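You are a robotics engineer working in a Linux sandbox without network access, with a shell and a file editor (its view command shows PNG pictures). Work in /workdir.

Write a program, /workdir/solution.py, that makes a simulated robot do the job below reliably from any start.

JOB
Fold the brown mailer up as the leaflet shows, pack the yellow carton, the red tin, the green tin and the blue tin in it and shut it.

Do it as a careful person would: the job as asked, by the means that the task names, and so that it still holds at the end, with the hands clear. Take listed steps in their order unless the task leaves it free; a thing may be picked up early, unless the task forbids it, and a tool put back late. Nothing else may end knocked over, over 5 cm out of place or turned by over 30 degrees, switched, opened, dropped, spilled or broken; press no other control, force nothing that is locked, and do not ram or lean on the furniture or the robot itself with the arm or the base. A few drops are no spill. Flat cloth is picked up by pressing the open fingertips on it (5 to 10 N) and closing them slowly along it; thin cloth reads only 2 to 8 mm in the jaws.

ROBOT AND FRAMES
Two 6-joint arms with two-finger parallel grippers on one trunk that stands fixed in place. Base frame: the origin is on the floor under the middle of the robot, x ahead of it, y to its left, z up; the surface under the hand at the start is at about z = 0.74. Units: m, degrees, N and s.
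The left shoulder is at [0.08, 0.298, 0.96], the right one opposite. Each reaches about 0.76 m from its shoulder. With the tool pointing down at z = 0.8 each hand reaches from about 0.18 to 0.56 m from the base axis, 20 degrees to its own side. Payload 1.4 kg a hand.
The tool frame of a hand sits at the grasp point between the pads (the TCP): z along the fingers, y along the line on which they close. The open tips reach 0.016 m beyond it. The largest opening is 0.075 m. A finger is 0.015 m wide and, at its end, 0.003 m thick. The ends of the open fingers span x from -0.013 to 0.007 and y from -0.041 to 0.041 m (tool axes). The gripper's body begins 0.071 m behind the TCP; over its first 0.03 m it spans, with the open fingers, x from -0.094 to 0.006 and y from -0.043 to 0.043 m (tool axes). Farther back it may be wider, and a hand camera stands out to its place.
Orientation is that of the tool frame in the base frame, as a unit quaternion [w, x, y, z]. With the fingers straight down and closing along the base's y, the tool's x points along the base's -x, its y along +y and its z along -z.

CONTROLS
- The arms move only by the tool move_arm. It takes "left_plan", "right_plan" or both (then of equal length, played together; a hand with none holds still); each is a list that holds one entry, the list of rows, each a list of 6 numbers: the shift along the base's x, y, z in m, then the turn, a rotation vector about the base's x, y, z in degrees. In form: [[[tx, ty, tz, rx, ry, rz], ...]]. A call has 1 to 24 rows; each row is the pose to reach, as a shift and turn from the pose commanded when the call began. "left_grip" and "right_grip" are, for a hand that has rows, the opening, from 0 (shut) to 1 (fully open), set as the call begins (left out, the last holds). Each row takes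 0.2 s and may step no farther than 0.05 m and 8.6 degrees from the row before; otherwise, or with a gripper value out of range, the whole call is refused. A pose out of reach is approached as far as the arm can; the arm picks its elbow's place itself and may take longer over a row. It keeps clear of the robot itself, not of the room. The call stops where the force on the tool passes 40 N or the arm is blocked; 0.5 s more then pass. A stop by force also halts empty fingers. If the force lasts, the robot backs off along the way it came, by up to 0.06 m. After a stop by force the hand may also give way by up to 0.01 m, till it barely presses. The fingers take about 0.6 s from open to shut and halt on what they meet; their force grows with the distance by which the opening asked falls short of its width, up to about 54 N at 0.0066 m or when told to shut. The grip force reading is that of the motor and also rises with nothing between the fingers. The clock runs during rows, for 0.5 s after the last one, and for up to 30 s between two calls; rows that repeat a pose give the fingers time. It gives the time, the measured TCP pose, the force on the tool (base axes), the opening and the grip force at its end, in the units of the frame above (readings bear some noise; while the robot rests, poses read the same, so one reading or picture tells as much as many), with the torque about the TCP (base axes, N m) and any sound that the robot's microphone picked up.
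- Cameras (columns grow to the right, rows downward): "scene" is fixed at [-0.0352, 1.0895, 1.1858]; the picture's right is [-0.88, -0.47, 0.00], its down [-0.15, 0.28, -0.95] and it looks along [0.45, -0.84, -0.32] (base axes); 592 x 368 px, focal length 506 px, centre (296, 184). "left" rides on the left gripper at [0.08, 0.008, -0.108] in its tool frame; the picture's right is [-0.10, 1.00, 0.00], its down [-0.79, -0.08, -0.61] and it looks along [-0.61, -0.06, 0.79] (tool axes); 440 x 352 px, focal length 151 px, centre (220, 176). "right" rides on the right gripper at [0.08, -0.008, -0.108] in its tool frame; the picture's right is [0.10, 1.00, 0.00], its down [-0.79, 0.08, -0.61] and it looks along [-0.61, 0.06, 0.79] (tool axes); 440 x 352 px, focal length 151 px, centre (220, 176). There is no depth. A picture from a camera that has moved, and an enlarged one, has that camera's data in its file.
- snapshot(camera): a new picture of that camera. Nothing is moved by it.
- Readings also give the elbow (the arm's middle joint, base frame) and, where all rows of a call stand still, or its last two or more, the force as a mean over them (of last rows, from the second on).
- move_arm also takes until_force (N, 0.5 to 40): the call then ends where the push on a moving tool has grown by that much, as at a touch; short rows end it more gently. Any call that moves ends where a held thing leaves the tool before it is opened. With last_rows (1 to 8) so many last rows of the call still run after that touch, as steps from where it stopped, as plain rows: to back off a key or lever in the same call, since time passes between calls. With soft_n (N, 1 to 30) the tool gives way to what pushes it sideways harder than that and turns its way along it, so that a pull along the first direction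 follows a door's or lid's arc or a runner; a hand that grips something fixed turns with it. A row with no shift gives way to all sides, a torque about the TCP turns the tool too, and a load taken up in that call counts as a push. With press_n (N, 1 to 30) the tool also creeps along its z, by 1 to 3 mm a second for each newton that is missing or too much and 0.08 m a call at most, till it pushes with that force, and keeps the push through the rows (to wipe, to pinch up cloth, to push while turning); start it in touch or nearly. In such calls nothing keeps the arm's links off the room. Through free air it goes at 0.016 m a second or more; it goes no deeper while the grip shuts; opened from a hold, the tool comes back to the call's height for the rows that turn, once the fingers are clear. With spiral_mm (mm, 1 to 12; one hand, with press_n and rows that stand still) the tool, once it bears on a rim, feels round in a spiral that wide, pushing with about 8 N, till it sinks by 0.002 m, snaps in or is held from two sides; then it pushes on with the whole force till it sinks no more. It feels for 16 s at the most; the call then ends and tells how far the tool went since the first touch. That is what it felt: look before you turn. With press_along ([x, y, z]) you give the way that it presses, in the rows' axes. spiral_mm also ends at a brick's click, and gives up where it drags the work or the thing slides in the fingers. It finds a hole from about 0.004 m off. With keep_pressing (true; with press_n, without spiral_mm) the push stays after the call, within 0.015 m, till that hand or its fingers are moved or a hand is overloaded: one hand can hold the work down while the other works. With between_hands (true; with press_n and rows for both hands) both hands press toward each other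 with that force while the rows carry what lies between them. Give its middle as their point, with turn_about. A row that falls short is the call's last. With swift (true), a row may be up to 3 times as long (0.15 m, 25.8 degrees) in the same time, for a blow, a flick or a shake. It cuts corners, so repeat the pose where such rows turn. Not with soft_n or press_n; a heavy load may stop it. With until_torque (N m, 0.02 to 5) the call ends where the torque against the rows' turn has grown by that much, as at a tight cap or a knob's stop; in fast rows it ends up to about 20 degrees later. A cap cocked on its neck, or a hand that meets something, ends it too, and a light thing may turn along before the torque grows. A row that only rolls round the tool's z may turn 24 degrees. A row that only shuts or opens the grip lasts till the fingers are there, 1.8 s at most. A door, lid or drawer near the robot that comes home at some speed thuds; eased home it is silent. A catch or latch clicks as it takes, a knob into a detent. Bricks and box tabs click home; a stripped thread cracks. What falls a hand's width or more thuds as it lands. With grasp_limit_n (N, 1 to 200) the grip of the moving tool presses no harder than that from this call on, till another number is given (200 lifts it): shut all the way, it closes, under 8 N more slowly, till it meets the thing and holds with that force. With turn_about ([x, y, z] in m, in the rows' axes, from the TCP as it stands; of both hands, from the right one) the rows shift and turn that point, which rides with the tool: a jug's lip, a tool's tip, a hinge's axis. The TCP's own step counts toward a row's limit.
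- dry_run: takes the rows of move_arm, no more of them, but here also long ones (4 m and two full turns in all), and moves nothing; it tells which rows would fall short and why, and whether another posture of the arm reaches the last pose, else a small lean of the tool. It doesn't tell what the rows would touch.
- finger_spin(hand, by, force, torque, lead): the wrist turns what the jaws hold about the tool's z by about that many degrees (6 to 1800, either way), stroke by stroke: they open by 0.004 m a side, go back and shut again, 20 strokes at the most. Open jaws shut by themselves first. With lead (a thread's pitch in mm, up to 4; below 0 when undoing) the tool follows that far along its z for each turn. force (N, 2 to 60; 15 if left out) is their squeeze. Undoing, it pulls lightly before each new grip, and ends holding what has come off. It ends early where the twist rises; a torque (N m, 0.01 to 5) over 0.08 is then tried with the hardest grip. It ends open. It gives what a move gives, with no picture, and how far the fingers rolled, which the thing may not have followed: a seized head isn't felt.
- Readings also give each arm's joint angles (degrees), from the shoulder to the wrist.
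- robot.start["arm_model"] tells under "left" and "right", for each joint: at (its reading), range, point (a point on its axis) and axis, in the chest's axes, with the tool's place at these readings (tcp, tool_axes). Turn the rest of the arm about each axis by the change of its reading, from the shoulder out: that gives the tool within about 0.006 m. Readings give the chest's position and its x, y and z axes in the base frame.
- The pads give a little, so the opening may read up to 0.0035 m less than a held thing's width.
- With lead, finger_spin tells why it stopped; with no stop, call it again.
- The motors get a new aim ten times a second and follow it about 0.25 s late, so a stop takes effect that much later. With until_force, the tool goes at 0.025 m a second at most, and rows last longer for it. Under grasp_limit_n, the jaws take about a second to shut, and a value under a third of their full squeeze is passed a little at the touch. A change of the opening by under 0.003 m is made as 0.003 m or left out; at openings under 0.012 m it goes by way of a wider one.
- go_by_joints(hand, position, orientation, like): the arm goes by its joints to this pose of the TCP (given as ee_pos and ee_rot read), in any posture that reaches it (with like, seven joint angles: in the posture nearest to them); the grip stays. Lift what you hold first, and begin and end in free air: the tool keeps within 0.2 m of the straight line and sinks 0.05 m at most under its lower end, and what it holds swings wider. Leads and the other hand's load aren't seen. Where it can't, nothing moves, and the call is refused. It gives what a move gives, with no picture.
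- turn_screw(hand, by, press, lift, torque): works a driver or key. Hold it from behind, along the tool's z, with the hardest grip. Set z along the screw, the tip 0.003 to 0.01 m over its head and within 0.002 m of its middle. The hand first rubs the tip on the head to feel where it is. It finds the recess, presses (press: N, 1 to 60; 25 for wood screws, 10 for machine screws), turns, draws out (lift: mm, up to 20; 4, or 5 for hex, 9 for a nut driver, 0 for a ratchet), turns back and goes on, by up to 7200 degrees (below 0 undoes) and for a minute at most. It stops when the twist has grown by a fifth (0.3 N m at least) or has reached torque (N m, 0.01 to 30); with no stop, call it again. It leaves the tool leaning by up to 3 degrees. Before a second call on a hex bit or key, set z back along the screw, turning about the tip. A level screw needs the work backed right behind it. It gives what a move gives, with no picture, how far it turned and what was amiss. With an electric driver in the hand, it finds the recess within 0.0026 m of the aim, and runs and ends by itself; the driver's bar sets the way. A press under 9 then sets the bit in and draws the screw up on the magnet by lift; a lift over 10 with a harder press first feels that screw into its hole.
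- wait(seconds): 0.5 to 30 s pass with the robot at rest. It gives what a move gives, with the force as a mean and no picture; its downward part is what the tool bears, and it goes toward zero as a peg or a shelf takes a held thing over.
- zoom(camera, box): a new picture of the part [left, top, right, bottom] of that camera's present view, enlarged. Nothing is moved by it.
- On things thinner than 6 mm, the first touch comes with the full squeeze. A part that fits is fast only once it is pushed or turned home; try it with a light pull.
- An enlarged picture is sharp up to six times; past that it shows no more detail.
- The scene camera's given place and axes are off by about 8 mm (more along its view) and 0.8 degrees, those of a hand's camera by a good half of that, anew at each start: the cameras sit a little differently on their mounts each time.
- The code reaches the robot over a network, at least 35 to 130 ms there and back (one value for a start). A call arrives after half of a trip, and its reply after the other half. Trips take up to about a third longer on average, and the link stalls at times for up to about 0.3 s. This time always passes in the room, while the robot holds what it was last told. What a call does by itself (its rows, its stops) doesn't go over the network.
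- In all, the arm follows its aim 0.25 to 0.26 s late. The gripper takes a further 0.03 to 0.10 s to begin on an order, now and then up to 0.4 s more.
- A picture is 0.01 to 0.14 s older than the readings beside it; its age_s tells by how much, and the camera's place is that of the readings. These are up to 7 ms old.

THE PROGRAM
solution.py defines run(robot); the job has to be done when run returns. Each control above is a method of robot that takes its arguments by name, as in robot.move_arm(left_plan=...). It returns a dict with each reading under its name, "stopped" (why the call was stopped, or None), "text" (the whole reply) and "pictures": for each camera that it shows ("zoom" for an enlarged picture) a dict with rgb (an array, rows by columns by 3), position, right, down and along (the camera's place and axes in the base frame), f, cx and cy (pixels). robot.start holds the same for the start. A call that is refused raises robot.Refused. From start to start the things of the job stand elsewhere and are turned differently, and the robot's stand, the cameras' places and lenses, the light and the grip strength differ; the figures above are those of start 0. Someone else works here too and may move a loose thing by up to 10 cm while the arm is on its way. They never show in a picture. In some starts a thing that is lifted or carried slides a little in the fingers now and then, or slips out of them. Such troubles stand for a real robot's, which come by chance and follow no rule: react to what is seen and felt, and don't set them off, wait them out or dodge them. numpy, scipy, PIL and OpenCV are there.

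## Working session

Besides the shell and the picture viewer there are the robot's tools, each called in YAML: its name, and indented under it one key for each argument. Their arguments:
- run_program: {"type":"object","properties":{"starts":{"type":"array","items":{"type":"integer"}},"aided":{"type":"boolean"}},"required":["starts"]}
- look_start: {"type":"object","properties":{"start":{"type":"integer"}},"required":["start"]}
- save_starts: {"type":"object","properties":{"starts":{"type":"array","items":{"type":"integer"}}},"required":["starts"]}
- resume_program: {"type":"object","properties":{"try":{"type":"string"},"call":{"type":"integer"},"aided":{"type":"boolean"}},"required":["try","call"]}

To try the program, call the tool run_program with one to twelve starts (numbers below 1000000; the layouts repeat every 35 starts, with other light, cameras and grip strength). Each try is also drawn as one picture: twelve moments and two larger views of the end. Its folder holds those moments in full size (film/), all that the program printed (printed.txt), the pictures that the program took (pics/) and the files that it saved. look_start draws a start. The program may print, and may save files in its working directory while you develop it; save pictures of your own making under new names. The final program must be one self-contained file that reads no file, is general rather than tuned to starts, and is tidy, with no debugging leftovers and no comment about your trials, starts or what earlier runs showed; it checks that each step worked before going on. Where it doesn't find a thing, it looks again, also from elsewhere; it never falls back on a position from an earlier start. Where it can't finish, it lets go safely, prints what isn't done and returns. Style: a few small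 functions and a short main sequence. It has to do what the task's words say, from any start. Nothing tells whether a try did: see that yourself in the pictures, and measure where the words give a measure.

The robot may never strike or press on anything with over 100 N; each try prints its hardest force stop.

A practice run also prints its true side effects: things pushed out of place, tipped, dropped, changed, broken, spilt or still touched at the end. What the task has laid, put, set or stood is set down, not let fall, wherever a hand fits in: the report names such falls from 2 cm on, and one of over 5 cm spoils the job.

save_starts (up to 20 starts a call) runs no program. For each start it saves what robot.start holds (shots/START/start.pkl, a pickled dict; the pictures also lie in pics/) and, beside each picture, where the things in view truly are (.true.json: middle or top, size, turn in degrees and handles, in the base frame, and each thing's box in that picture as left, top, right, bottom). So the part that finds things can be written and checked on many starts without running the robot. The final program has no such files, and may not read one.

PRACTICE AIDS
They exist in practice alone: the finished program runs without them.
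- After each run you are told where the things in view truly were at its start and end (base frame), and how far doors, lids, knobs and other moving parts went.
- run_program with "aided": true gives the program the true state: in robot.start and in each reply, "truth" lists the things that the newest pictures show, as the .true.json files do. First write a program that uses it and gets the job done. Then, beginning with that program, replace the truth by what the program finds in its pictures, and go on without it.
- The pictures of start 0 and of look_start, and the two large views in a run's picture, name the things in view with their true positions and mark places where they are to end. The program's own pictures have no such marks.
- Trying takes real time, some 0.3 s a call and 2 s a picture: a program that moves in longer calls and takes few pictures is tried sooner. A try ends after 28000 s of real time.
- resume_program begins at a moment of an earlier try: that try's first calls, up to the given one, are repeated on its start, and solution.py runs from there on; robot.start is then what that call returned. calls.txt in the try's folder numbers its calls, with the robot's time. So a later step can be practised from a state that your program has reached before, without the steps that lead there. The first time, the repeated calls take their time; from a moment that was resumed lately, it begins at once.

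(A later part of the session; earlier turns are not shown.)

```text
truly, at the end (base frame, m): brown mailer middle [0.364, -0.024, 0.741], turned -128.0 degrees; brown mailer left wall top middle [0.425, 0.055, 0.806], turned to 91.7 degrees (shut 90.0, open 0.0); brown mailer right wall top middle [0.302, -0.103, 0.806], turned to 92.5 degrees (shut 90.0, open 0.0); brown mailer left front ear middle [0.397, 0.077, 0.773], turned to 89.6 degrees (shut 90.0, open 0.0); brown mailer left lid wing middle [0.42, 0.049, 0.78], turned to 89.9 degrees (shut 90.0, open 0.0); brown mailer left outer wall middle [0.427, 0.058, 0.774], turned to 89.6 degrees (shut 90.0, open 0.0); brown mailer left inner wall middle [0.423, 0.052, 0.774], turned to 87.7 degrees (shut 90.0, open 0.0); brown mailer lid middle [0.364, -0.024, 0.804], turned to 90.9 degrees (shut 90.0, open 0.0); brown mailer front wall middle [0.313, 0.016, 0.774], turned to 89.2 degrees (shut 90.0, open 0.0); brown mailer tuck flap middle [0.315, 0.014, 0.773], turned to 88.7 degrees (shut 90.0, open 0.0); brown mailer right lid wing middle [0.308, -0.097, 0.78], turned to 90.0 degrees (shut 90.0, open 0.0); brown mailer right outer wall middle [0.3, -0.106, 0.774], turned to 89.6 degrees (shut 90.0, open 0.0); brown mailer right inner wall middle [0.305, -0.1, 0.774], turned to 86.9 degrees (shut 90.0, open 0.0); brown mailer back wall middle [0.414, -0.063, 0.774], turned to 91.2 degrees (shut 90.0, open 0.0)
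truly, parts that move: brown mailer right front ear turns from 90 (shut) to 0 (open) degrees: -0 at the start, -28.5 to 146.8 on the way, 89.6 at the end; brown mailer front wall turns from 90 (shut) to 0 (open) degrees: 0 at the start, 0 to 153.1 on the way, 89.2 at the end; brown mailer left front ear turns from 90 (shut) to 0 (open) degrees: -0 at the start, -52.4 to 151.3 on the way, 89.6 at the end; brown mailer right outer wall turns from 90 (shut) to 0 (open) degrees: 0 at the start, -0.2 to 90.4 on the way, 89.6 at the end; brown mailer right wall top turns from 90 (shut) to 0 (open) degrees: 0 at the start, -2.7 to 99.5 on the way, 92.5 at the end; brown mailer right inner wall turns from 90 (shut) to 0 (open) degrees: 0 at the start, -0.1 to 109.4 on the way, 86.9 at the end; brown mailer left outer wall turns from 90 (shut) to 0 (open) degrees: 0 at the start, -0.2 to 90.4 on the way, 89.6 at the end; brown mailer left wall top turns from 90 (shut) to 0 (open) degrees: 0 at the start, -0.5 to 98.8 on the way, 91.7 at the end

start 26: the program ran to its end; ended at 3175 s after 1798 calls; force stops 0; side effects: none; picture: runs/102_start26/film.png
truly, at the start (base frame, m): brown mailer middle [0.299, 0.008, 0.741], turned -127.0 degrees; yellow carton middle [0.424, -0.32, 0.751], turned 128.0 degrees; brown mailer inside top [0.302, 0.005, 0.743], turned -127.0 degrees; red tin middle [0.321, 0.263, 0.75], turned -92.0 degrees; green tin middle [0.475, 0.267, 0.75], turned -100.0 degrees; blue tin middle [0.217, -0.318, 0.75], turned 120.0 degrees; brown mailer right lid wing middle [0.381, -0.202, 0.741], turned to 0.0 degrees (shut 90.0, open 0.0); brown mailer left wall top middle [0.404, 0.144, 0.741], turned to 0.0 degrees (shut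 90.0, open 0.0); brown mailer left outer wall middle [0.382, 0.116, 0.741], turned to 0.0 degrees (shut 90.0, open 0.0); brown mailer left front ear middle [0.302, 0.168, 0.741], turned to -0.0 degrees (shut 90.0, open 0.0); brown mailer left inner wall middle [0.425, 0.172, 0.741], turned to 0.0 degrees (shut 90.0, open 0.0); brown mailer right back ear middle [0.297, -0.152, 0.741], turned to 0.0 degrees (shut 90.0, open 0.0); brown mailer lid middle [0.451, -0.109, 0.741], turned to -0.0 degrees (shut 90.0, open 0.0); brown mailer left back ear middle [0.453, 0.052, 0.741], turned to 0.0 degrees (shut 90.0, open 0.0); brown mailer back wall middle [0.376, -0.051, 0.741], turned to -0.0 degrees (shut 90.0, open 0.0); brown mailer right outer wall middle [0.217, -0.1, 0.741], turned to 0.0 degrees (shut 90.0, open 0.0)
truly, at the end (base frame, m): brown mailer middle [0.371, -0.008, 0.741], turned -126.0 degrees; brown mailer right wall top middle [0.312, -0.089, 0.806], turned to 92.7 degrees (shut 90.0, open 0.0); brown mailer left wall top middle [0.429, 0.073, 0.807], turned to 87.5 degrees (shut 90.0, open 0.0); brown mailer front wall middle [0.318, 0.03, 0.774], turned to 89.2 degrees (shut 90.0, open 0.0); brown mailer tuck flap middle [0.321, 0.028, 0.773], turned to 88.7 degrees (shut 90.0, open 0.0); brown mailer right lid wing middle [0.317, -0.082, 0.78], turned to 91.7 degrees (shut 90.0, open 0.0); brown mailer left lid wing middle [0.424, 0.065, 0.78], turned to 93.3 degrees (shut 90.0, open 0.0); brown mailer right outer wall middle [0.31, -0.092, 0.774], turned to 89.6 degrees (shut 90.0, open 0.0); brown mailer right inner wall middle [0.314, -0.086, 0.774], turned to 86.6 degrees (shut 90.0, open 0.0); brown mailer left inner wall middle [0.427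, 0.07, 0.775], turned to 91.9 degrees (shut 90.0, open 0.0); brown mailer left outer wall middle [0.431, 0.076, 0.774], turned to 89.6 degrees (shut 90.0, open 0.0); brown mailer lid middle [0.371, -0.008, 0.804], turned to 90.9 degrees (shut 90.0, open 0.0); brown mailer back wall middle [0.422, -0.045, 0.774], turned to 91.2 degrees (shut 90.0, open 0.0); leaflet middle [0.633, 0.333, 0.873], turned -91.0 degrees
truly, parts that move: brown mailer right lid wing turns from 90 (shut) to 0 (open) degrees: 0 at the start, -24.1 to 154.7 on the way, 91.7 at the end; brown mailer left wall top turns from 90 (shut) to 0 (open) degrees: 0 at the start, -0.6 to 90.2 on the way, 87.5 at the end; brown mailer left outer wall turns from 90 (shut) to 0 (open) degrees: 0 at the start, -0.2 to 90.4 on the way, 89.6 at the end; brown mailer left front ear turns from 90 (shut) to 0 (open) degrees: -0 at the start, -50.4 to 151.4 on the way, 89.6 at the end; brown mailer left inner wall turns from 90 (shut) to 0 (open) degrees: 0 at the start, 0 to 108 on the way, 91.9 at the end; brown mailer right back ear turns from 90 (shut) to 0 (open) degrees: 0 at the start, -29.6 to 154.4 on the way, 89.6 at the end; brown mailer lid turns from 90 (shut) to 0 (open) degrees: -0 at the start, -32.1 to 91 on the way, 90.9 at the end; brown mailer left back ear turns from 90 (shut) to 0 (open) degrees: 0 at the start, -29.6 to 149.5 on the way, 89.6 at the end

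start 27: the program ran to its end; ended at 2213 s after 1246 calls; force stops 0; side effects: none; picture: runs/102_start27/film.png
truly, at the start (base frame, m): brown mailer middle [0.328, -0.05, 0.741], turned -119.0 degrees; yellow carton middle [0.509, -0.352, 0.751], turned -18.0 degrees; brown mailer inside top [0.332, -0.052, 0.743], turned -119.0 degrees; red tin middle [0.284, 0.339, 0.75], turned -47.0 degrees; green tin middle [0.415, 0.426, 0.75], turned 110.0 degrees; blue tin middle [0.321, -0.317, 0.75], turned -81.0 degrees; brown mailer left front ear middle [0.307, 0.109, 0.741], turned to -0.0 degrees (shut 90.0, open 0.0); brown mailer right outer wall middle [0.262, -0.169, 0.741], turned to 0.0 degrees (shut 90.0, open 0.0); brown mailer right front ear middle [0.182, -0.116, 0.741], turned to -0.0 degrees (shut 90.0, open 0.0); brown mailer front wall middle [0.244, -0.003, 0.741], turned to 0.0 degrees (shut 90.0, open 0.0); brown mailer left outer wall middle [0.394, 0.069, 0.741], turned to 0.0 degrees (shut 90.0, open 0.0); brown mailer left wall top middle [0.412, 0.1, 0.741], turned to 0.0 degrees (shut 90.0, open 0.0); brown mailer right wall top middle [0.245, -0.2, 0.741], turned to 0.0 degrees (shut 90.0, open 0.0); brown mailer left inner wall middle [0.429, 0.131, 0.741], turned to 0.0 degrees (shut 90.0, open 0.0); brown mailer right inner wall middle [0.228, -0.231, 0.741], turned to 0.0 degrees (shut 90.0, open 0.0); brown mailer right back ear middle [0.349, -0.209, 0.741], turned to 0.0 degrees (shut 90.0, open 0.0)
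truly, at the end (base frame, m): brown mailer middle [0.358, -0.025, 0.741], turned -131.0 degrees; brown mailer right wall top middle [0.293, -0.101, 0.806], turned to 92.1 degrees (shut 90.0, open 0.0); brown mailer left wall top middle [0.423, 0.051, 0.806], turned to 91.6 degrees (shut 90.0, open 0.0); brown mailer right lid wing middle [0.298, -0.096, 0.78], turned to 89.1 degrees (shut 90.0, open 0.0); brown mailer right outer wall middle [0.291, -0.104, 0.774], turned to 89.6 degrees (shut 90.0, open 0.0); brown mailer right inner wall middle [0.295, -0.099, 0.774], turned to 87.2 degrees (shut 90.0, open 0.0); brown mailer left front ear middle [0.396, 0.074, 0.773], turned to 89.6 degrees (shut 90.0, open 0.0); brown mailer left outer wall middle [0.426, 0.053, 0.774], turned to 89.6 degrees (shut 90.0, open 0.0); brown mailer left lid wing middle [0.417, 0.044, 0.78], turned to 92.3 degrees (shut 90.0, open 0.0); brown mailer left inner wall middle [0.421, 0.048, 0.774], turned to 87.8 degrees (shut 90.0, open 0.0); brown mailer lid middle [0.358, -0.026, 0.804], turned to 90.9 degrees (shut 90.0, open 0.0); brown mailer back wall middle [0.406, -0.067, 0.774], turned to 91.2 degrees (shut 90.0, open 0.0); brown mailer front wall middle [0.309, 0.017, 0.774], turned to 89.2 degrees (shut 90.0, open 0.0); brown mailer tuck flap middle [0.311, 0.015, 0.773], turned to 88.7 degrees (shut 90.0, open 0.0); leaflet middle [0.607, 0.429, 0.873], turned -82.0 degrees
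truly, parts that move: brown mailer left front ear turns from 90 (shut) to 0 (open) degrees: -0 at the start, -50.9 to 149.1 on the way, 89.6 at the end; brown mailer right outer wall turns from 90 (shut) to 0 (open) degrees: 0 at the start, -0.2 to 90.4 on the way, 89.6 at the end; brown mailer right front ear turns from 90 (shut) to 0 (open) degrees: -0 at the start, -27.6 to 149 on the way, 89.6 at the end; brown mailer front wall turns from 90 (shut) to 0 (open) degrees: 0 at the start, 0 to 152.6 on the way, 89.2 at the end; brown mailer left outer wall turns from 90 (shut) to 0 (open) degrees: 0 at the start, -0.3 to 90.4 on the way, 89.6 at the end; brown mailer left wall top turns from 90 (shut) to 0 (open) degrees: 0 at the start, -2.1 to 98.4 on the way, 91.6 at the end; brown mailer right wall top turns from 90 (shut) to 0 (open) degrees: 0 at the start, -1.5 to 99.1 on the way, 92.1 at the end; brown mailer left inner wall turns from 90 (shut) to 0 (open) degrees: 0 at the start, -0.1 to 109 on the way, 87.8 at the end

start 28: the program ran to its end; ended at 2179 s after 1220 calls; force stops 1, the hardest at 40 N; side effects: none; picture: runs/102_start28/film.png
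truly, at the start (base frame, m): brown mailer middle [0.32, -0.071, 0.741], turned -62.0 degrees; yellow carton middle [0.304, -0.309, 0.751], turned -6.0 degrees; brown mailer inside top [0.324, -0.069, 0.743], turned -62.0 degrees; red tin middle [0.292, 0.203, 0.75], turned -132.0 degrees; green tin middle [0.288, 0.309, 0.75], turned 45.0 degrees; blue tin middle [0.324, -0.457, 0.75], turned 167.0 degrees; brown mailer left outer wall middle [0.256, 0.049, 0.741], turned to 0.0 degrees (shut 90.0, open 0.0); brown mailer left wall top middle [0.239, 0.08, 0.741], turned to 0.0 degrees (shut 90.0, open 0.0); brown mailer left inner wall middle [0.222, 0.111, 0.741], turned to 0.0 degrees (shut 90.0, open 0.0); brown mailer left back ear middle [0.343, 0.088, 0.741], turned to 0.0 degrees (shut 90.0, open 0.0); brown mailer left front ear middle [0.175, -0.003, 0.741], turned to -0.0 degrees (shut 90.0, open 0.0); brown mailer right front ear middle [0.297, -0.229, 0.741], turned to -0.0 degrees (shut 90.0, open 0.0); brown mailer back wall middle [0.405, -0.025, 0.741], turned to -0.0 degrees (shut 90.0, open 0.0); brown mailer front wall middle [0.236, -0.117, 0.741], turned to 0.0 degrees (shut 90.0, open 0.0); brown mailer right outer wall middle [0.385, -0.191, 0.741], turned to 0.0 degrees (shut 90.0, open 0.0); brown mailer right wall top middle [0.402, -0.222, 0.741], turned to 0.0 degrees (shut 90.0, open 0.0)
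truly, at the end (base frame, m): brown mailer middle [0.398, -0.1, 0.741], turned -89.0 degrees; yellow carton middle [0.349, -0.554, 0.751], turned 1.0 degrees; brown mailer inside top [0.402, -0.1, 0.743], turned -89.0 degrees; red tin middle [0.375, 0.364, 0.75], turned -160.0 degrees; green tin middle [0.288, 0.309, 0.75], turned 45.0 degrees; blue tin middle [0.324, -0.457, 0.75], turned 167.0 degrees; brown mailer right inner wall middle [0.402, -0.306, 0.75], turned to 15.8 degrees (shut 90.0, open 0.0); brown mailer right lid wing middle [0.476, -0.215, 0.87], turned to -1.3 degrees (shut 90.0, open 0.0); brown mailer right front ear middle [0.361, -0.201, 0.776], turned to 88.6 degrees (shut 90.0, open 0.0); brown mailer right wall top middle [0.402, -0.272, 0.742], turned to -0.0 degrees (shut 90.0, open 0.0); brown mailer right outer wall middle [0.401, -0.236, 0.742], turned to 0.0 degrees (shut 90.0, open 0.0); brown mailer right back ear middle [0.438, -0.201, 0.775], turned to 87.4 degrees (shut 90.0, open 0.0); brown mailer left wall top middle [0.396, 0.043, 0.796], turned to 44.4 degrees (shut 90.0, open 0.0); brown mailer tuck flap middle [0.48, -0.099, 0.959], turned to 0.0 degrees (shut 90.0, open 0.0); brown mailer front wall middle [0.331, -0.101, 0.774], turned to 83.7 degrees (shut 90.0, open 0.0); brown mailer lid middle [0.473, -0.099, 0.869], turned to -0.1 degrees (shut 90.0, open 0.0)
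truly, parts that move: brown mailer left outer wall turns from 90 (shut) to 0 (open) degrees: 0 at the start, -0.2 to 91.3 on the way, 51.7 at the end; brown mailer left wall top turns from 90 (shut) to 0 (open) degrees: 0 at the start, -1.7 to 77.6 on the way, 44.4 at the end; brown mailer left inner wall turns from 90 (shut) to 0 (open) degrees: 0 at the start, -0.1 to 121.7 on the way, 72.7 at the end; brown mailer left back ear turns from 90 (shut) to 0 (open) degrees: 0 at the start, -34.5 to 152.2 on the way, 90.6 at the end; brown mailer left front ear turns from 90 (shut) to 0 (open) degrees: -0 at the start, -51.4 to 154.5 on the way, 92.1 at the end; brown mailer right front ear turns from 90 (shut) to 0 (open) degrees: -0 at the start, -27.9 to 152.2 on the way, 88.6 at the end; brown mailer back wall turns from 90 (shut) to 0 (open) degrees: -0 at the start, -0.2 to 149.5 on the way, 85.4 at the end; brown mailer front wall turns from 90 (shut) to 0 (open) degrees: 0 at the start, 0 to 152.8 on the way, 83.7 at the end
Stopped, as the hands did not manage to roll over the left side. Not done: folding the mailer, packing it, shutting it.

start 29: the program ran to its end; ended at 2313 s after 1270 calls; force stops 0; side effects: none; picture: runs/102_start29/film.png
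truly, at the start (base frame, m): brown mailer middle [0.385, -0.031, 0.741], turned -79.0 degrees; yellow carton middle [0.519, -0.361, 0.751], turned -62.0 degrees; brown mailer inside top [0.389, -0.03, 0.743], turned -79.0 degrees; red tin middle [0.483, 0.355, 0.75], turned -12.0 degrees; green tin middle [0.473, 0.214, 0.75], turned 144.0 degrees; blue tin middle [0.614, -0.188, 0.75], turned -70.0 degrees; brown mailer right front ear middle [0.318, -0.176, 0.741], turned to -0.0 degrees (shut 90.0, open 0.0); brown mailer front wall middle [0.291, -0.05, 0.741], turned to 0.0 degrees (shut 90.0, open 0.0); brown mailer right outer wall middle [0.412, -0.164, 0.741], turned to 0.0 degrees (shut 90.0, open 0.0); brown mailer right wall top middle [0.419, -0.2, 0.741], turned to 0.0 degrees (shut 90.0, open 0.0); brown mailer right inner wall middle [0.426, -0.234, 0.741], turned to 0.0 degrees (shut 90.0, open 0.0); brown mailer right back ear middle [0.504, -0.138, 0.741], turned to 0.0 degrees (shut 90.0, open 0.0); brown mailer back wall middle [0.48, -0.012, 0.741], turned to -0.0 degrees (shut 90.0, open 0.0); brown mailer left front ear middle [0.267, 0.076, 0.741], turned to -0.0 degrees (shut 90.0, open 0.0); brown mailer left outer wall middle [0.359, 0.102, 0.741], turned to 0.0 degrees (shut 90.0, open 0.0); brown mailer left wall top middle [0.351, 0.137, 0.741], turned to 0.0 degrees (shut 90.0, open 0.0)
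truly, at the end (base frame, m): brown mailer middle [0.362, -0.033, 0.741], turned -131.0 degrees; brown mailer left wall top middle [0.428, 0.043, 0.807], turned to 89.5 degrees (shut 90.0, open 0.0); brown mailer left front ear middle [0.401, 0.066, 0.773], turned to 89.6 degrees (shut 90.0, open 0.0); brown mailer front wall middle [0.314, 0.009, 0.774], turned to 89.2 degrees (shut 90.0, open 0.0); brown mailer left lid wing middle [0.421, 0.035, 0.78], turned to 94.2 degrees (shut 90.0, open 0.0); brown mailer tuck flap middle [0.316, 0.007, 0.773], turned to 88.7 degrees (shut 90.0, open 0.0); brown mailer lid middle [0.363, -0.033, 0.804], turned to 90.9 degrees (shut 90.0, open 0.0); brown mailer left inner wall middle [0.425, 0.04, 0.775], turned to 89.8 degrees (shut 90.0, open 0.0); brown mailer left outer wall middle [0.43, 0.046, 0.774], turned to 89.6 degrees (shut 90.0, open 0.0); brown mailer right wall top middle [0.297, -0.109, 0.806], turned to 92.5 degrees (shut 90.0, open 0.0); brown mailer right lid wing middle [0.303, -0.101, 0.78], turned to 93.8 degrees (shut 90.0, open 0.0); brown mailer right outer wall middle [0.295, -0.111, 0.774], turned to 89.6 degrees (shut 90.0, open 0.0); brown mailer right inner wall middle [0.3, -0.106, 0.774], turned to 86.9 degrees (shut 90.0, open 0.0); brown mailer back wall middle [0.41, -0.074, 0.774], turned to 91.2 degrees (shut 90.0, open 0.0)
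truly, parts that move: brown mailer right front ear turns from 90 (shut) to 0 (open) degrees: -0 at the start, -26.6 to 152.2 on the way, 89.6 at the end; brown mailer front wall turns from 90 (shut) to 0 (open) degrees: 0 at the start, 0 to 152.2 on the way, 89.2 at the end; brown mailer right outer wall turns from 90 (shut) to 0 (open) degrees: 0 at the start, -0.2 to 90.4 on the way, 89.6 at the end; brown mailer right wall top turns from 90 (shut) to 0 (open) degrees: 0 at the start, -0.2 to 99.6 on the way, 92.5 at the end; brown mailer right inner wall turns from 90 (shut) to 0 (open) degrees: 0 at the start, -0.1 to 106.7 on the way, 86.9 at the end; brown mailer right back ear turns from 90 (shut) to 0 (open) degrees: 0 at the start, -34.2 to 154.3 on the way, 89.6 at the end; brown mailer back wall turns from 90 (shut) to 0 (open) degrees: -0 at the start, -0.2 to 149.4 on the way, 91.2 at the end; brown mailer left front ear turns from 90 (shut) to 0 (open) degrees: -0 at the start, -49.3 to 152.9 on the way, 89.6 at the end

start 30: the program ran to its end; ended at 2396 s after 1331 calls; force stops 0; side effects: none; picture: runs/102_start30/film.png
truly, at the start (base frame, m): brown mailer middle [0.397, -0.02, 0.741], turned -82.0 degrees; yellow carton middle [0.443, -0.352, 0.751], turned -68.0 degrees; brown mailer inside top [0.401, -0.019, 0.743], turned -82.0 degrees; red tin middle [0.407, 0.303, 0.75], turned -39.0 degrees; green tin middle [0.496, 0.208, 0.75], turned 13.0 degrees; blue tin middle [0.583, -0.251, 0.75], turned -165.0 degrees; brown mailer left front ear middle [0.285, 0.095, 0.741], turned to -0.0 degrees (shut 90.0, open 0.0); brown mailer right front ear middle [0.32, -0.16, 0.741], turned to -0.0 degrees (shut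 90.0, open 0.0); brown mailer left outer wall middle [0.378, 0.115, 0.741], turned to 0.0 degrees (shut 90.0, open 0.0); brown mailer right wall top middle [0.421, -0.19, 0.741], turned to 0.0 degrees (shut 90.0, open 0.0); brown mailer right outer wall middle [0.416, -0.154, 0.741], turned to 0.0 degrees (shut 90.0, open 0.0); brown mailer right inner wall middle [0.425, -0.225, 0.741], turned to 0.0 degrees (shut 90.0, open 0.0); brown mailer left wall top middle [0.373, 0.151, 0.741], turned to 0.0 degrees (shut 90.0, open 0.0); brown mailer front wall middle [0.302, -0.033, 0.741], turned to 0.0 degrees (shut 90.0, open 0.0); brown mailer left inner wall middle [0.369, 0.186, 0.741], turned to 0.0 degrees (shut 90.0, open 0.0); brown mailer left back ear middle [0.474, 0.121, 0.741], turned to 0.0 degrees (shut 90.0, open 0.0)
truly, at the end (base frame, m): brown mailer middle [0.36, -0.018, 0.741], turned -127.0 degrees; brown mailer right wall top middle [0.3, -0.098, 0.806], turned to 93.3 degrees (shut 90.0, open 0.0); brown mailer front wall middle [0.309, 0.021, 0.774], turned to 89.2 degrees (shut 90.0, open 0.0); brown mailer left wall top middle [0.421, 0.062, 0.806], turned to 91.7 degrees (shut 90.0, open 0.0); brown mailer tuck flap middle [0.311, 0.019, 0.773], turned to 88.7 degrees (shut 90.0, open 0.0); brown mailer left front ear middle [0.392, 0.084, 0.773], turned to 89.6 degrees (shut 90.0, open 0.0); brown mailer lid middle [0.361, -0.018, 0.804], turned to 90.9 degrees (shut 90.0, open 0.0); brown mailer right lid wing middle [0.306, -0.09, 0.78], turned to 93.1 degrees (shut 90.0, open 0.0); brown mailer right outer wall middle [0.298, -0.101, 0.774], turned to 89.6 degrees (shut 90.0, open 0.0); brown mailer right inner wall middle [0.303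, -0.095, 0.774], turned to 86.1 degrees (shut 90.0, open 0.0); brown mailer left lid wing middle [0.415, 0.055, 0.78], turned to 93.6 degrees (shut 90.0, open 0.0); brown mailer left inner wall middle [0.418, 0.059, 0.774], turned to 87.7 degrees (shut 90.0, open 0.0); brown mailer left outer wall middle [0.423, 0.065, 0.774], turned to 89.6 degrees (shut 90.0, open 0.0); brown mailer back wall middle [0.411, -0.056, 0.774], turned to 91.2 degrees (shut 90.0, open 0.0)
truly, parts that move: brown mailer left front ear turns from 90 (shut) to 0 (open) degrees: -0 at the start, -43.3 to 152.5 on the way, 89.6 at the end; brown mailer right front ear turns from 90 (shut) to 0 (open) degrees: -0 at the start, -22.8 to 147.9 on the way, 89.6 at the end; brown mailer left outer wall turns from 90 (shut) to 0 (open) degrees: 0 at the start, -0.2 to 90.4 on the way, 89.6 at the end; brown mailer right wall top turns from 90 (shut) to 0 (open) degrees: 0 at the start, -0.2 to 99.5 on the way, 93.3 at the end; brown mailer right outer wall turns from 90 (shut) to 0 (open) degrees: 0 at the start, -0.2 to 90.4 on the way, 89.6 at the end; brown mailer right inner wall turns from 90 (shut) to 0 (open) degrees: 0 at the start, -0.1 to 110.3 on the way, 86.1 at the end; brown mailer left wall top turns from 90 (shut) to 0 (open) degrees: 0 at the start, -0.7 to 98.8 on the way, 91.7 at the end; brown mailer front wall turns from 90 (shut) to 0 (open) degrees: 0 at the start, 0 to 150.6 on the way, 89.2 at the end

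start 31: the program ran to its end; ended at 2215 s after 1252 calls; force stops 0; side effects: none; picture: runs/102_start31/film.png
truly, at the start (base frame, m): brown mailer middle [0.32, -0.042, 0.741], turned -55.0 degrees; yellow carton middle [0.486, -0.33, 0.751], turned -159.0 degrees; brown mailer inside top [0.323, -0.04, 0.743], turned -55.0 degrees; red tin middle [0.454, 0.336, 0.75], turned -129.0 degrees; green tin middle [0.54, 0.274, 0.75], turned -178.0 degrees; blue tin middle [0.269, -0.343, 0.75], turned 123.0 degrees; brown mailer front wall middle [0.241, -0.098, 0.741], turned to 0.0 degrees (shut 90.0, open 0.0); brown mailer right front ear middle [0.316, -0.202, 0.741], turned to -0.0 degrees (shut 90.0, open 0.0); brown mailer right outer wall middle [0.398, -0.153, 0.741], turned to 0.0 degrees (shut 90.0, open 0.0); brown mailer right wall top middle [0.419, -0.183, 0.741], turned to 0.0 degrees (shut 90.0, open 0.0); brown mailer left back ear middle [0.324, 0.118, 0.741], turned to 0.0 degrees (shut 90.0, open 0.0); brown mailer right inner wall middle [0.439, -0.211, 0.741], turned to 0.0 degrees (shut 90.0, open 0.0); brown mailer left outer wall middle [0.242, 0.069, 0.741], turned to 0.0 degrees (shut 90.0, open 0.0); brown mailer left wall top middle [0.221, 0.098, 0.741], turned to 0.0 degrees (shut 90.0, open 0.0); brown mailer left lid wing middle [0.41, 0.164, 0.741], turned to 0.0 degrees (shut 90.0, open 0.0); brown mailer back wall middle [0.399, 0.014, 0.741], turned to -0.0 degrees (shut 90.0, open 0.0)
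truly, at the end (base frame, m): brown mailer middle [0.363, -0.028, 0.741], turned -130.0 degrees; brown mailer left wall top middle [0.427, 0.049, 0.807], turned to 88.2 degrees (shut 90.0, open 0.0); brown mailer right wall top middle [0.298, -0.105, 0.806], turned to 92.6 degrees (shut 90.0, open 0.0); brown mailer right lid wing middle [0.304, -0.098, 0.78], turned to 90.7 degrees (shut 90.0, open 0.0); brown mailer right outer wall middle [0.296, -0.107, 0.774], turned to 89.6 degrees (shut 90.0, open 0.0); brown mailer left front ear middle [0.4, 0.071, 0.773], turned to 89.6 degrees (shut 90.0, open 0.0); brown mailer right inner wall middle [0.301, -0.102, 0.774], turned to 86.8 degrees (shut 90.0, open 0.0); brown mailer left outer wall middle [0.429, 0.051, 0.774], turned to 89.6 degrees (shut 90.0, open 0.0); brown mailer left lid wing middle [0.421, 0.041, 0.78], turned to 94.6 degrees (shut 90.0, open 0.0); brown mailer left inner wall middle [0.425, 0.046, 0.775], turned to 91.2 degrees (shut 90.0, open 0.0); brown mailer back wall middle [0.411, -0.069, 0.774], turned to 91.2 degrees (shut 90.0, open 0.0); brown mailer lid middle [0.363, -0.028, 0.804], turned to 90.9 degrees (shut 90.0, open 0.0); brown mailer front wall middle [0.314, 0.013, 0.774], turned to 89.2 degrees (shut 90.0, open 0.0); brown mailer tuck flap middle [0.316, 0.011, 0.773], turned to 88.7 degrees (shut 90.0, open 0.0); leaflet middle [0.689, 0.436, 0.873], turned -91.0 degrees
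truly, parts that move: brown mailer front wall turns from 90 (shut) to 0 (open) degrees: 0 at the start, 0 to 150.4 on the way, 89.2 at the end; brown mailer right front ear turns from 90 (shut) to 0 (open) degrees: -0 at the start, -22.4 to 151.9 on the way, 89.6 at the end; brown mailer right outer wall turns from 90 (shut) to 0 (open) degrees: 0 at the start, -0.2 to 90.4 on the way, 89.6 at the end; brown mailer right wall top turns from 90 (shut) to 0 (open) degrees: 0 at the start, -2.1 to 99.5 on the way, 92.6 at the end; brown mailer left back ear turns from 90 (shut) to 0 (open) degrees: 0 at the start, -38.8 to 151.4 on the way, 89.6 at the end; brown mailer right inner wall turns from 90 (shut) to 0 (open) degrees: 0 at the start, 0 to 105.1 on the way, 86.8 at the end; brown mailer left outer wall turns from 90 (shut) to 0 (open) degrees: 0 at the start, -0.2 to 91.5 on the way, 89.6 at the end; brown mailer left wall top turns from 90 (shut) to 0 (open) degrees: 0 at the start, -3.2 to 91 on the way, 88.2 at the end
```

```bash
cd /workdir; ls; ls runs | tail -15; ls runs/102_start20; wc -l solution.py src/*.py
```

```text
__pycache__
dev
pics
runs
shots
solution.py
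src
src_old
start0
101_start52
101_start53
101_start54
102_start20
102_start21
102_start22
102_start23
102_start24
102_start25
102_start26
102_start27
102_start28
102_start29
102_start30
102_start31
calls.txt
film
film.png
pics
printed.txt
solution.py
  2296 solution.py
   192 src/10_geometry.py
   123 src/20_mailer.py
   298 src/30_vision.py
   130 src/40_arm.py
   239 src/50_cell.py
   158 src/60_calibrate.py
   269 src/70_strokes.py
   244 src/75_goods.py
   265 src/80_folding.py
    88 src/85_closing.py
   139 src/86_steps.py
   151 src/88_main.py
  4592 total
```

View /workdir/runs/102_start28/film.png

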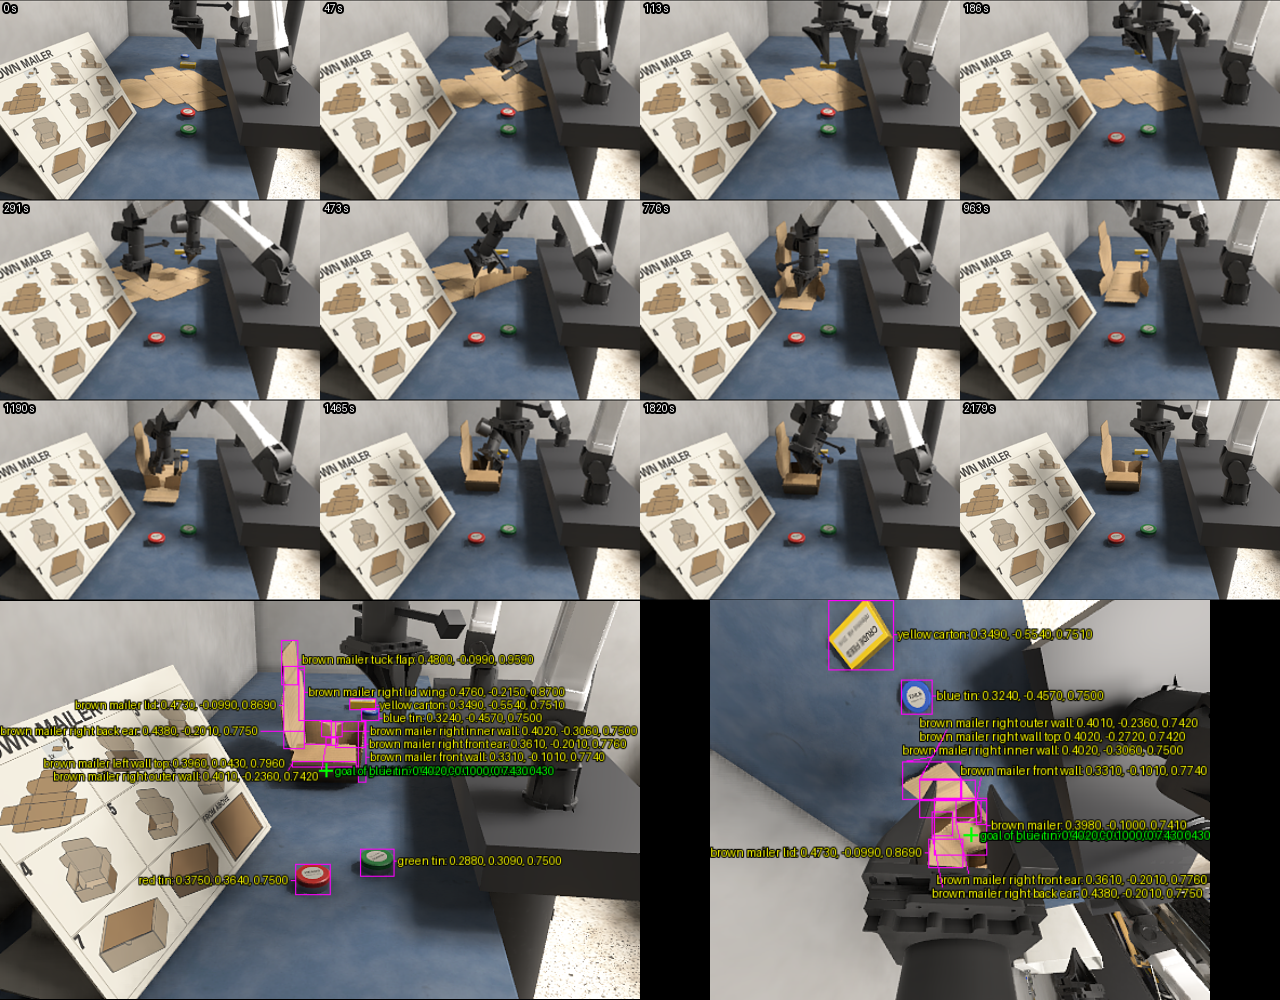

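```bash
cd /workdir; cat runs/102_start28/printed.txt; wc -l runs/102_start28/calls.txt; ls runs/102_start28/pics | wc -l; ls runs/102_start28/film; cat src/80_folding.py
```

```text
Stopped, as the hands did not manage to roll over the left side. Not done: folding the mailer, packing it, shutting it.
1220 runs/102_start28/calls.txt
450
00_0s.png
01_47s.png
02_113s.png
03_186s.png
04_291s.png
05_473s.png
06_776s.png
07_963s.png
08_1190s.png
09_1465s.png
10_1820s.png
11_2179s.png


# ---------------------------------------------------------------- the strokes that fold the walls

def pry_ways(cell, arm, name, width, alongs, best):
    """Ways to pinch a flat panel between its edge and the card behind its crease, and to roll it up."""
    mailer, strokes = cell.mailer.folded({name: 0}), []
    out, axis = mailer.way(name, PANELS[name].out), mailer.way(name, PANELS[name].axis)
    for roll in (50, 42, 36, 30):
        rolls, ways = np.linspace(-1.5, roll, 5), []
        for along, lean, sign, cost in choices(alongs, near(0, 8, 5, 2), {1: 0, -1: 0}):
            point = mailer.point(name, along, width - 0.069, CARD / 2)
            start = touch(rot(out, lean) @ axes(-Z, np.cross(sign * out, -Z)), point, Z, TIP - sign * 0.0355 * Y)
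            if cell.borne(point + FULL_GAP * out):
                ways.append((cost + abs(best - roll) / 2, [turn_about(point, axis, a) @ start for a in rolls]))
        shapes = [mailer.folded({name: max(a, 0) * 1.1}) for a in rolls]
        strokes += rank(cell, arm, ways, shapes, FULL_GAP, list(PANELS), depth=0.02)
    return strokes


def pry_up(cell, stroke, force):
    """Give a flat panel a lasting bend, so that a finger fits under it."""
    approach(cell, stroke, Z)
    arm, roll = stroke.arm, offset(*stroke.tools[[0, -1]])[3:]
    out = unit(np.cross(Z, roll))
    inward = -np.sign(stroke.tools[0][:3, 1] @ out) * Y
    press_down(cell, arm, stroke.tools[0], force)
    start, arm.lead, arm.push_at = arm.tool, np.zeros(6), TIP + 0.02 * inward
    cell.follow(arm, [start], rest=1)
    cell.follow(arm, [start], grip=0.05, rest=5, grasp_limit_n=0.65 * force)
    start, gap, arm.push = arm.tool, arm.gap, -24 * Z
    pivot = apply(start, TIP + gap / 2 * inward)
    for share in (0.25, 0.5, 0.75, 1, 0.5):
        R, arm.push_at = rot(roll, share * np.linalg.norm(roll)) @ start[:3, :3], TIP + arm.gap / 2 * inward
        cell.follow(arm, [pose(pivot + (gap - arm.gap) / 2 * out - R @ arm.push_at, R)], pace=0.006)
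    arm.slacken()
    cell.follow(arm, [arm.aim, moved(arm.aim, 0.002 * Z)], grip=FULL_GAP, rest=2, grasp_limit_n=200)
    let_go(cell, arm, -0.04 * arm.tool[:3, 2])


def lay_on(shape, name, turn, along, out):
    """The pose in which the shut fingers touch a panel's outer face, with their tips as near as may be to this point."""
    normal = -shape.way(name, Z)
    tool = touch(shape.place[:3, :3] @ turn, shape.point(name, along, out, -CARD / 2), normal)
    balls = hand_balls(0)[:2 * len(FINGER)]
    local = apply(inv(shape.frames[name]) @ tool, balls[:, :3])
    return moved(tool, normal * (local[:, 2] + balls[:, 3])[PANELS[name].beyond(local) < 0.001].max(initial=0))


def skim(mailer, turn, u, v):
    """The pose with the fingertips just clear of the table at this place."""
    return touch(mailer.place[:3, :3] @ turn, apply(mailer.place, [u, v, 0.003]), Z)


def front_wall_ways(cell, arm):
    """Ways to slip the shut fingers under the front wall's edge, and to carry it up and over."""
    mailer, rest = cell.mailer, cell.mailer.angles['front']
    bends = [rest, rest, *np.linspace(rest + 10, 130, 7), 143, 154]
    shapes = [mailer.folded({'front': bend}) for bend in bends]
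    edge = apply(inv(mailer.place), mailer.point('front', 0, 0.0646))[0]
    ways = []
    for along, lean, turned, spin, cost in choices(near(arm.side * 0.045, 0.03, 1, 1), near(52, 6, 2, 2.5), near(0, 12, 3, 1.5),
                                                   {0: 0, 180: 0}):
        turns = [leaning(np.interp(bend, (60, 138), (lean, 35)), 180 + turned, spin) for bend in bends]
        path = [lay_on(shape, 'front', turn, along, 0.0646 - min(bend / 2000, 0.018)) for shape, turn, bend in zip(shapes, turns, bends)]
        entry = ([skim(mailer, turns[0], edge + u, along) for u in (-0.008, min(rest / 2500, 0.012))] if rest < 45
                 else [moved(path[0], mailer.way('front', -air * Z)) for air in (0.012, 0.004)])
        ways.append((cost, entry + path[2:]))
    return rank(cell, arm, ways, shapes, touched=['front'], depth=0.075, count=3)


def lid_lift_ways(cell, arm):
    """Ways to slip the shut fingers under a wing from the side, up to its root, and to lift the lid by it."""
    mailer, side = cell.mailer, arm.side
    shapes = [mailer.folded({'back': bend, 'lid': 0.15 * bend}) for bend in (0, 0, 0, 15, 35, 60, 88)]
    ways = []
    for lean, turned, cost in choices(near(55, 5, 1, 2), near(0, 12, 2, 1.5)):
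        turn = leaning(lean, side * (90 + turned), 90 - 90 * side)
        entry = [skim(mailer, turn, 0.195, side * v) for v in (0.156, 0.12, 0.088)]
        ways.append((cost, entry + [moved(entry[2], shape.point('lid', 0, 0.0664) - shapes[0].point('lid', 0, 0.0664))
                                    for shape in shapes[3:]]))
    return rank(cell, arm, ways, shapes, touched=['lid', 'back'], ignored=[arm.name + ' wing'], count=3)


def back_wall_ways(cell, arm):
    """Ways to bring the shut fingers behind the half-raised lid from the side, and to fold the back wall far over."""
    mailer, side, rest = cell.mailer, arm.side, cell.mailer.angles['back']
    bends = [rest, rest, *np.linspace(rest + 8, 154, 8)]
    shapes = [mailer.folded({'back': bend, 'lid': 4 if bend > rest else min(mailer.angles['lid'], 0)}) for bend in bends]
    ways = []
    for lean, toward, spin, cost in choices(near(52, 6, 1, 0), near(65, 15, 3, 0), near(0, 30, 6, 0)):
        path = [lay_on(shape, 'lid', leaning(np.interp(bend, (90, 154), (lean, 28)), side * toward, spin), side * 0.073, 0.018)
                for shape, bend in zip(shapes, bends)]
        aside = [moved(path[0], mailer.way('lid', [0, side * v, -0.008])) for v in (0.05, 0)]
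        ways.append((cost, aside + path[2:]))
    return rank(cell, arm, ways, shapes, touched=['lid', 'back', arm.name + ' wing'], count=3, depth=0.04)


def ear_ways(cell, arm, end, far):
    """Ways to push an ear round its crease with the shut fingertips, low down and from the side."""
    mailer, name, sign = cell.mailer, f'{arm.name} {end} ear', -1 if end == 'front' else 1
    rest = mailer.angles[name]
    bends = [rest - 11, rest, *np.linspace(rest + 20, far, int((far - rest) / 26) + 1)]
    shapes, steps = [mailer.folded({name: bend}) for bend in bends], []
    for shape, bend in zip(shapes, bends):
        best, ways = np.interp(bend, (0, 140), (58, 105)), []
        for lean, toward, spin, cost in choices(near(46, 8, 2, 0.7), near(best, 13, 2, 0.7), near(0, 20, 9, 0)):
            tool = lay_on(shape, name, leaning(lean, arm.side * (90 - sign * (90 - toward)), spin), -sign * 0.019, 0.04)
            air = -apply(inv(shape.frames[name]) @ tool, TIP)[2]
            ways.append((cost + (500 if bend < 50 else 150) * max(air - 0.008, 0), tool))
        steps.append(ways)
    return chain(cell, arm, steps, shapes[1:2] + shapes[1:], touched=[name], depth=0.06)


def upright_ways(cell, arm):
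    return EarPress().ways(cell, arm, [cell.mailer])


def draw_upright(cell, hold):
    EarPress().take(cell, hold)
    cell.robot.wait(seconds=20)
    EarPress().leave(cell, hold.arm)


def sweep(cell, stroke, free, back, most=0.5, way=None, lag=0.03, seconds=9):
    """Play a stroke whose first poses meet no load, stay at its end while the crease sets, and go some poses back."""
    approach(cell, stroke, way)
    arm, tools = stroke.arm, stroke.tools
    cell.follow(arm, tools[:free], pace=0.006)
    cell.shove(arm, [*tools[free:], tools[-1]], most, lag)
    cell.robot.wait(seconds=seconds)
    arm.slacken()
    cell.follow(arm, tools[::-1][1:back + 1])
    let_go(cell, arm, -0.06 * arm.tool[:3, 2])


def flap_ways(cell, arm, name, points, far, rest):
    """Ways to pinch a wing or the tuck at one of these points of the blank, to turn it to the far angles, and back to rest."""
    mailer = cell.mailer
    shapes = [mailer] + [mailer.folded({hinge: np.interp(step, (0, 4, 6), (mailer.angles[hinge], far[hinge], rest[hinge])) for hinge in far})
                         for step in range(7)]
    ways = []
    for (u, v), slant, sign, cost in choices(points, near(45, 15, 4, 0.5), {1: 0, -1: 0}):
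        z = rot(Z, slant * arm.side) @ -X
        R = axes(z, np.cross(sign * Z, z))
        grip = pose([u, v * arm.side, CARD / 2] - R @ TIP, R)
        ways.append((cost, [mailer.frames[name] @ grip @ pose(-0.037 * Z)] + [shape.frames[name] @ grip for shape in shapes[1:]]))
    return rank(cell, arm, ways, shapes, [0.03, 0.03] + [0.003] * 6, ignored=[name], count=4)


def turn_flap(cell, stroke):
    approach(cell, stroke)
    arm, tools = stroke.arm, stroke.tools
    cell.follow(arm, tools[1:2], rest=1)
    cell.follow(arm, tools[1:2], grip=0, rest=4, grasp_limit_n=40)
    cell.shove(arm, tools[2:6], 0.5)
    cell.robot.wait(seconds=8)
    cell.shove(arm, tools[6:], 0.5)
    let_go(cell, arm, -0.05 * arm.tool[:3, 2], 0.03)


# Raising a side, step by step: the angles of its outer, top and inner creases, how far from the inner crease the
# fingertips touch, the hand's lean, and its push (N). The fingers let it spring back once, to set on near the crease.
RAISE = [(4, 2, 38, 0.036, 54, 0), (13, 6, 46, 0.036, 54, 0), (26, 9, 48, 0.037, 52, 0), (48, 8, 40, 0.04, 48, 0), (72, 6, 32, 0.043, 44, 0),
         (28, 2, 22, 0.009, 54, 0), (58, 4, 24, 0.009, 44, 0), (80, 5, 28, 0.009, 35, 0), (90, 8, 36, 0.009, 30, 4),
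         (90, 25, 38, 0.009, 26, 10), (90, 50, 40, 0.009, 20, 14), (90, 75, 42, 0.009, 14, 14), (90, 90, 45, 0.009, 10, 12)]
# Rolling it over with the jaws astride: the same, but with the air at the outer fingertip in place of a push.
ROLL = [(68, 62, 28, 0.044, 36, 0.014), (80, 60, 27, 0.044, 36, 0.001), (90, 60, 27, 0.044, 30, 0), (90, 72, 34, 0.044, 25, 0),
        (90, 80, 42, 0.044, 21, 0), (90, 85, 52, 0.048, 16, 0), (90, 87, 63, 0.053, 10, 0), (90, 87, 74, 0.058, 2, 0),
        (90, 90, 90, 0.058, 0, 0)]


def side_angles(side, outer, top, inner):
    return {side + ' outer': outer, side + ' top': top, side + ' inner': inner}


def side_shape(mailer, side, outer, top, inner):
    ears = {f'{side} {end} ear': max(mailer.angles[f'{side} {end} ear'], outer) for end in ('front', 'back')}
    return mailer.folded(side_angles(side, outer, top, inner) | ears | {'back': 90})


def rank_side(cell, arm, ways, shapes, gaps=0):
    return rank(cell, arm, ways, shapes, gaps, [arm.name + ' inner'], depth=0.075, count=3,
                ignored=[f'{arm.name} {part}' for part in ('outer', 'top', 'front ear', 'back ear')])


def side_raise_ways(cell, arm):
    """Ways to slip the shut fingers under an inner wall, to raise the side, and to bend its narrow top over the ears."""
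    mailer, name = cell.mailer, arm.name + ' inner'
    shapes = [side_shape(mailer, arm.name, *step[:3]) for step in RAISE]
    edge, ways = max(abs(apply(inv(mailer.place), mailer.point(name, 0, 0.0633))[1]), 0.23), []
    for along, pitch, cost in side_choices():
        turns = [side_turn(arm, step[4], pitch * (1 - step[4] / 54)) for step in RAISE]
        ways.append((cost, [skim(mailer, turns[0], along, arm.side * (edge + v)) for v in (0.008, -0.012)]
                     + [lay_on(shape, name, turn, along, step[3]) for shape, turn, step in zip(shapes, turns, RAISE)]))
    return rank_side(cell, arm, ways, [mailer, mailer.folded({'back': 90})] + shapes)


def raise_side(cell, stroke):
    approach(cell, stroke, Z)
    arm, tools = stroke.arm, stroke.tools
    cell.follow(arm, tools[[0, 0, 1]], pace=0.006)
    for tool, shape, (*_, force) in zip(tools[2:], stroke.shapes[2:], RAISE):
        arm.push = force * shape.way(arm.name + ' inner', Z)
        cell.shove(arm, [tool], 0.6, rest=1)
    cell.robot.wait(seconds=5)
    arm.slacken()
    out = cell.mailer.way('base', arm.side * Y)
    cell.follow(arm, [moved(arm.aim, rise * Z + way * out) for rise, way in ((0, 0), (0.012, 0.01), (0.02, 0.04), (0.04, 0.06))])


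def side_roll_ways(cell, arm):
    """Ways to roll a raised side's inner wall down with one finger while the other bears on the outer wall, and to squeeze."""
    mailer, inner, outer = cell.mailer, arm.name + ' inner', arm.name + ' outer'
    first = np.minimum([mailer.angles[name] for name in side_angles(arm.name, 0, 0, 0)], ROLL[0][:3])
    shapes = [side_shape(mailer, arm.name, *step[:3]) for step in [first, *ROLL]]
    ways = []
    for along, pitch, cost in side_choices():
        path, gaps = [], []
        for shape, (*_, radius, lean, air) in zip(shapes, [(0.044, 38, 0.05), *ROLL]):
            R = mailer.place[:3, :3] @ side_turn(arm, lean, pitch)
            point, outward = shape.point(inner, along, radius, -CARD / 2), -shape.way(outer, Z)
            gap = (shape.point(outer, 0, 0, -CARD / 2 - air) - point) @ outward / abs(R[:, 1] @ outward)
            gaps.append(min(gap, FULL_GAP))
            path.append(pose(point - R @ (TIP - arm.side * gaps[-1] / 2 * Y), R))
        ways.append((cost, [moved(path[0], -0.008 * mailer.way(inner, Z))] + path[1:]))
    return rank_side(cell, arm, ways, shapes, gaps)


def squeeze_side(cell, stroke):
    """Squeeze a rolled side flat, rocking so that the tabs ride over the floor, and wipe them down into their slots."""
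    arm, tool = stroke.arm, stroke.tools[-1]
    foot = apply(tool, TIP + arm.side * stroke.gaps[-1] / 2 * Y)
    for lean in (0, 9, -2, 8, -2, 7, -2, 6):
        if arm.gap > 0.0115:
            R = tool[:3, :3] @ rot(X, arm.side * lean)
            cell.follow(arm, [pose(foot - R @ (TIP + arm.side * (arm.gap / 2 - 0.002) * Y), R)], pace=0.004, grip=0, rest=3, grasp_limit_n=28)
    cell.follow(arm, [tool], grip=0, rest=5, grasp_limit_n=40)
    if not 0.006 < arm.gap < 0.0105:
        return False
    cell.follow(arm, [tool], grip=arm.gap + 0.0005, rest=4, grasp_limit_n=200)
    arm.push = -10 * Z
    cell.follow(arm, [moved(tool, -0.004 * Z)], pace=0.002, rest=2)
    return True


def roll_side(cell, stroke):
    """Roll the side over and squeeze it, and then press on its ridge to send the tabs home."""
    approach(cell, stroke)
    arm, steps = stroke.arm, list(zip(stroke.tools, stroke.gaps))
    for tool, gap in steps[1:-1]:
        cell.shove(arm, [tool], 0.4, grip=gap, grasp_limit_n=15)
    if not squeeze_side(cell, stroke):
        for tool, gap in steps[-2:1:-1]:
            cell.follow(arm, [tool], grip=gap, grasp_limit_n=200)
        raise Failed('the side does not lie flat')
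    let_go(cell, arm, 0.08 * Z, 0.03)
    along = apply(inv(stroke.place) @ stroke.tools[-1], TIP)[0]
    for across in (0.098, 0.095):
        ridge = touch(stroke.tools[-1][:3, :3], apply(stroke.place, [along, arm.side * across, 0.068]), Z)
        cell.follow(arm, [moved(ridge, 0.015 * Z)], grip=0, rest=4)
        cell.follow(arm, [moved(ridge, 0.004 * Z)], rest=1)
        cell.settle(arm)
        press_down(cell, arm, ridge, 24)
        let_go(cell, arm, (offset(arm.tool, ridge)[2] + 0.018) * Z)
```

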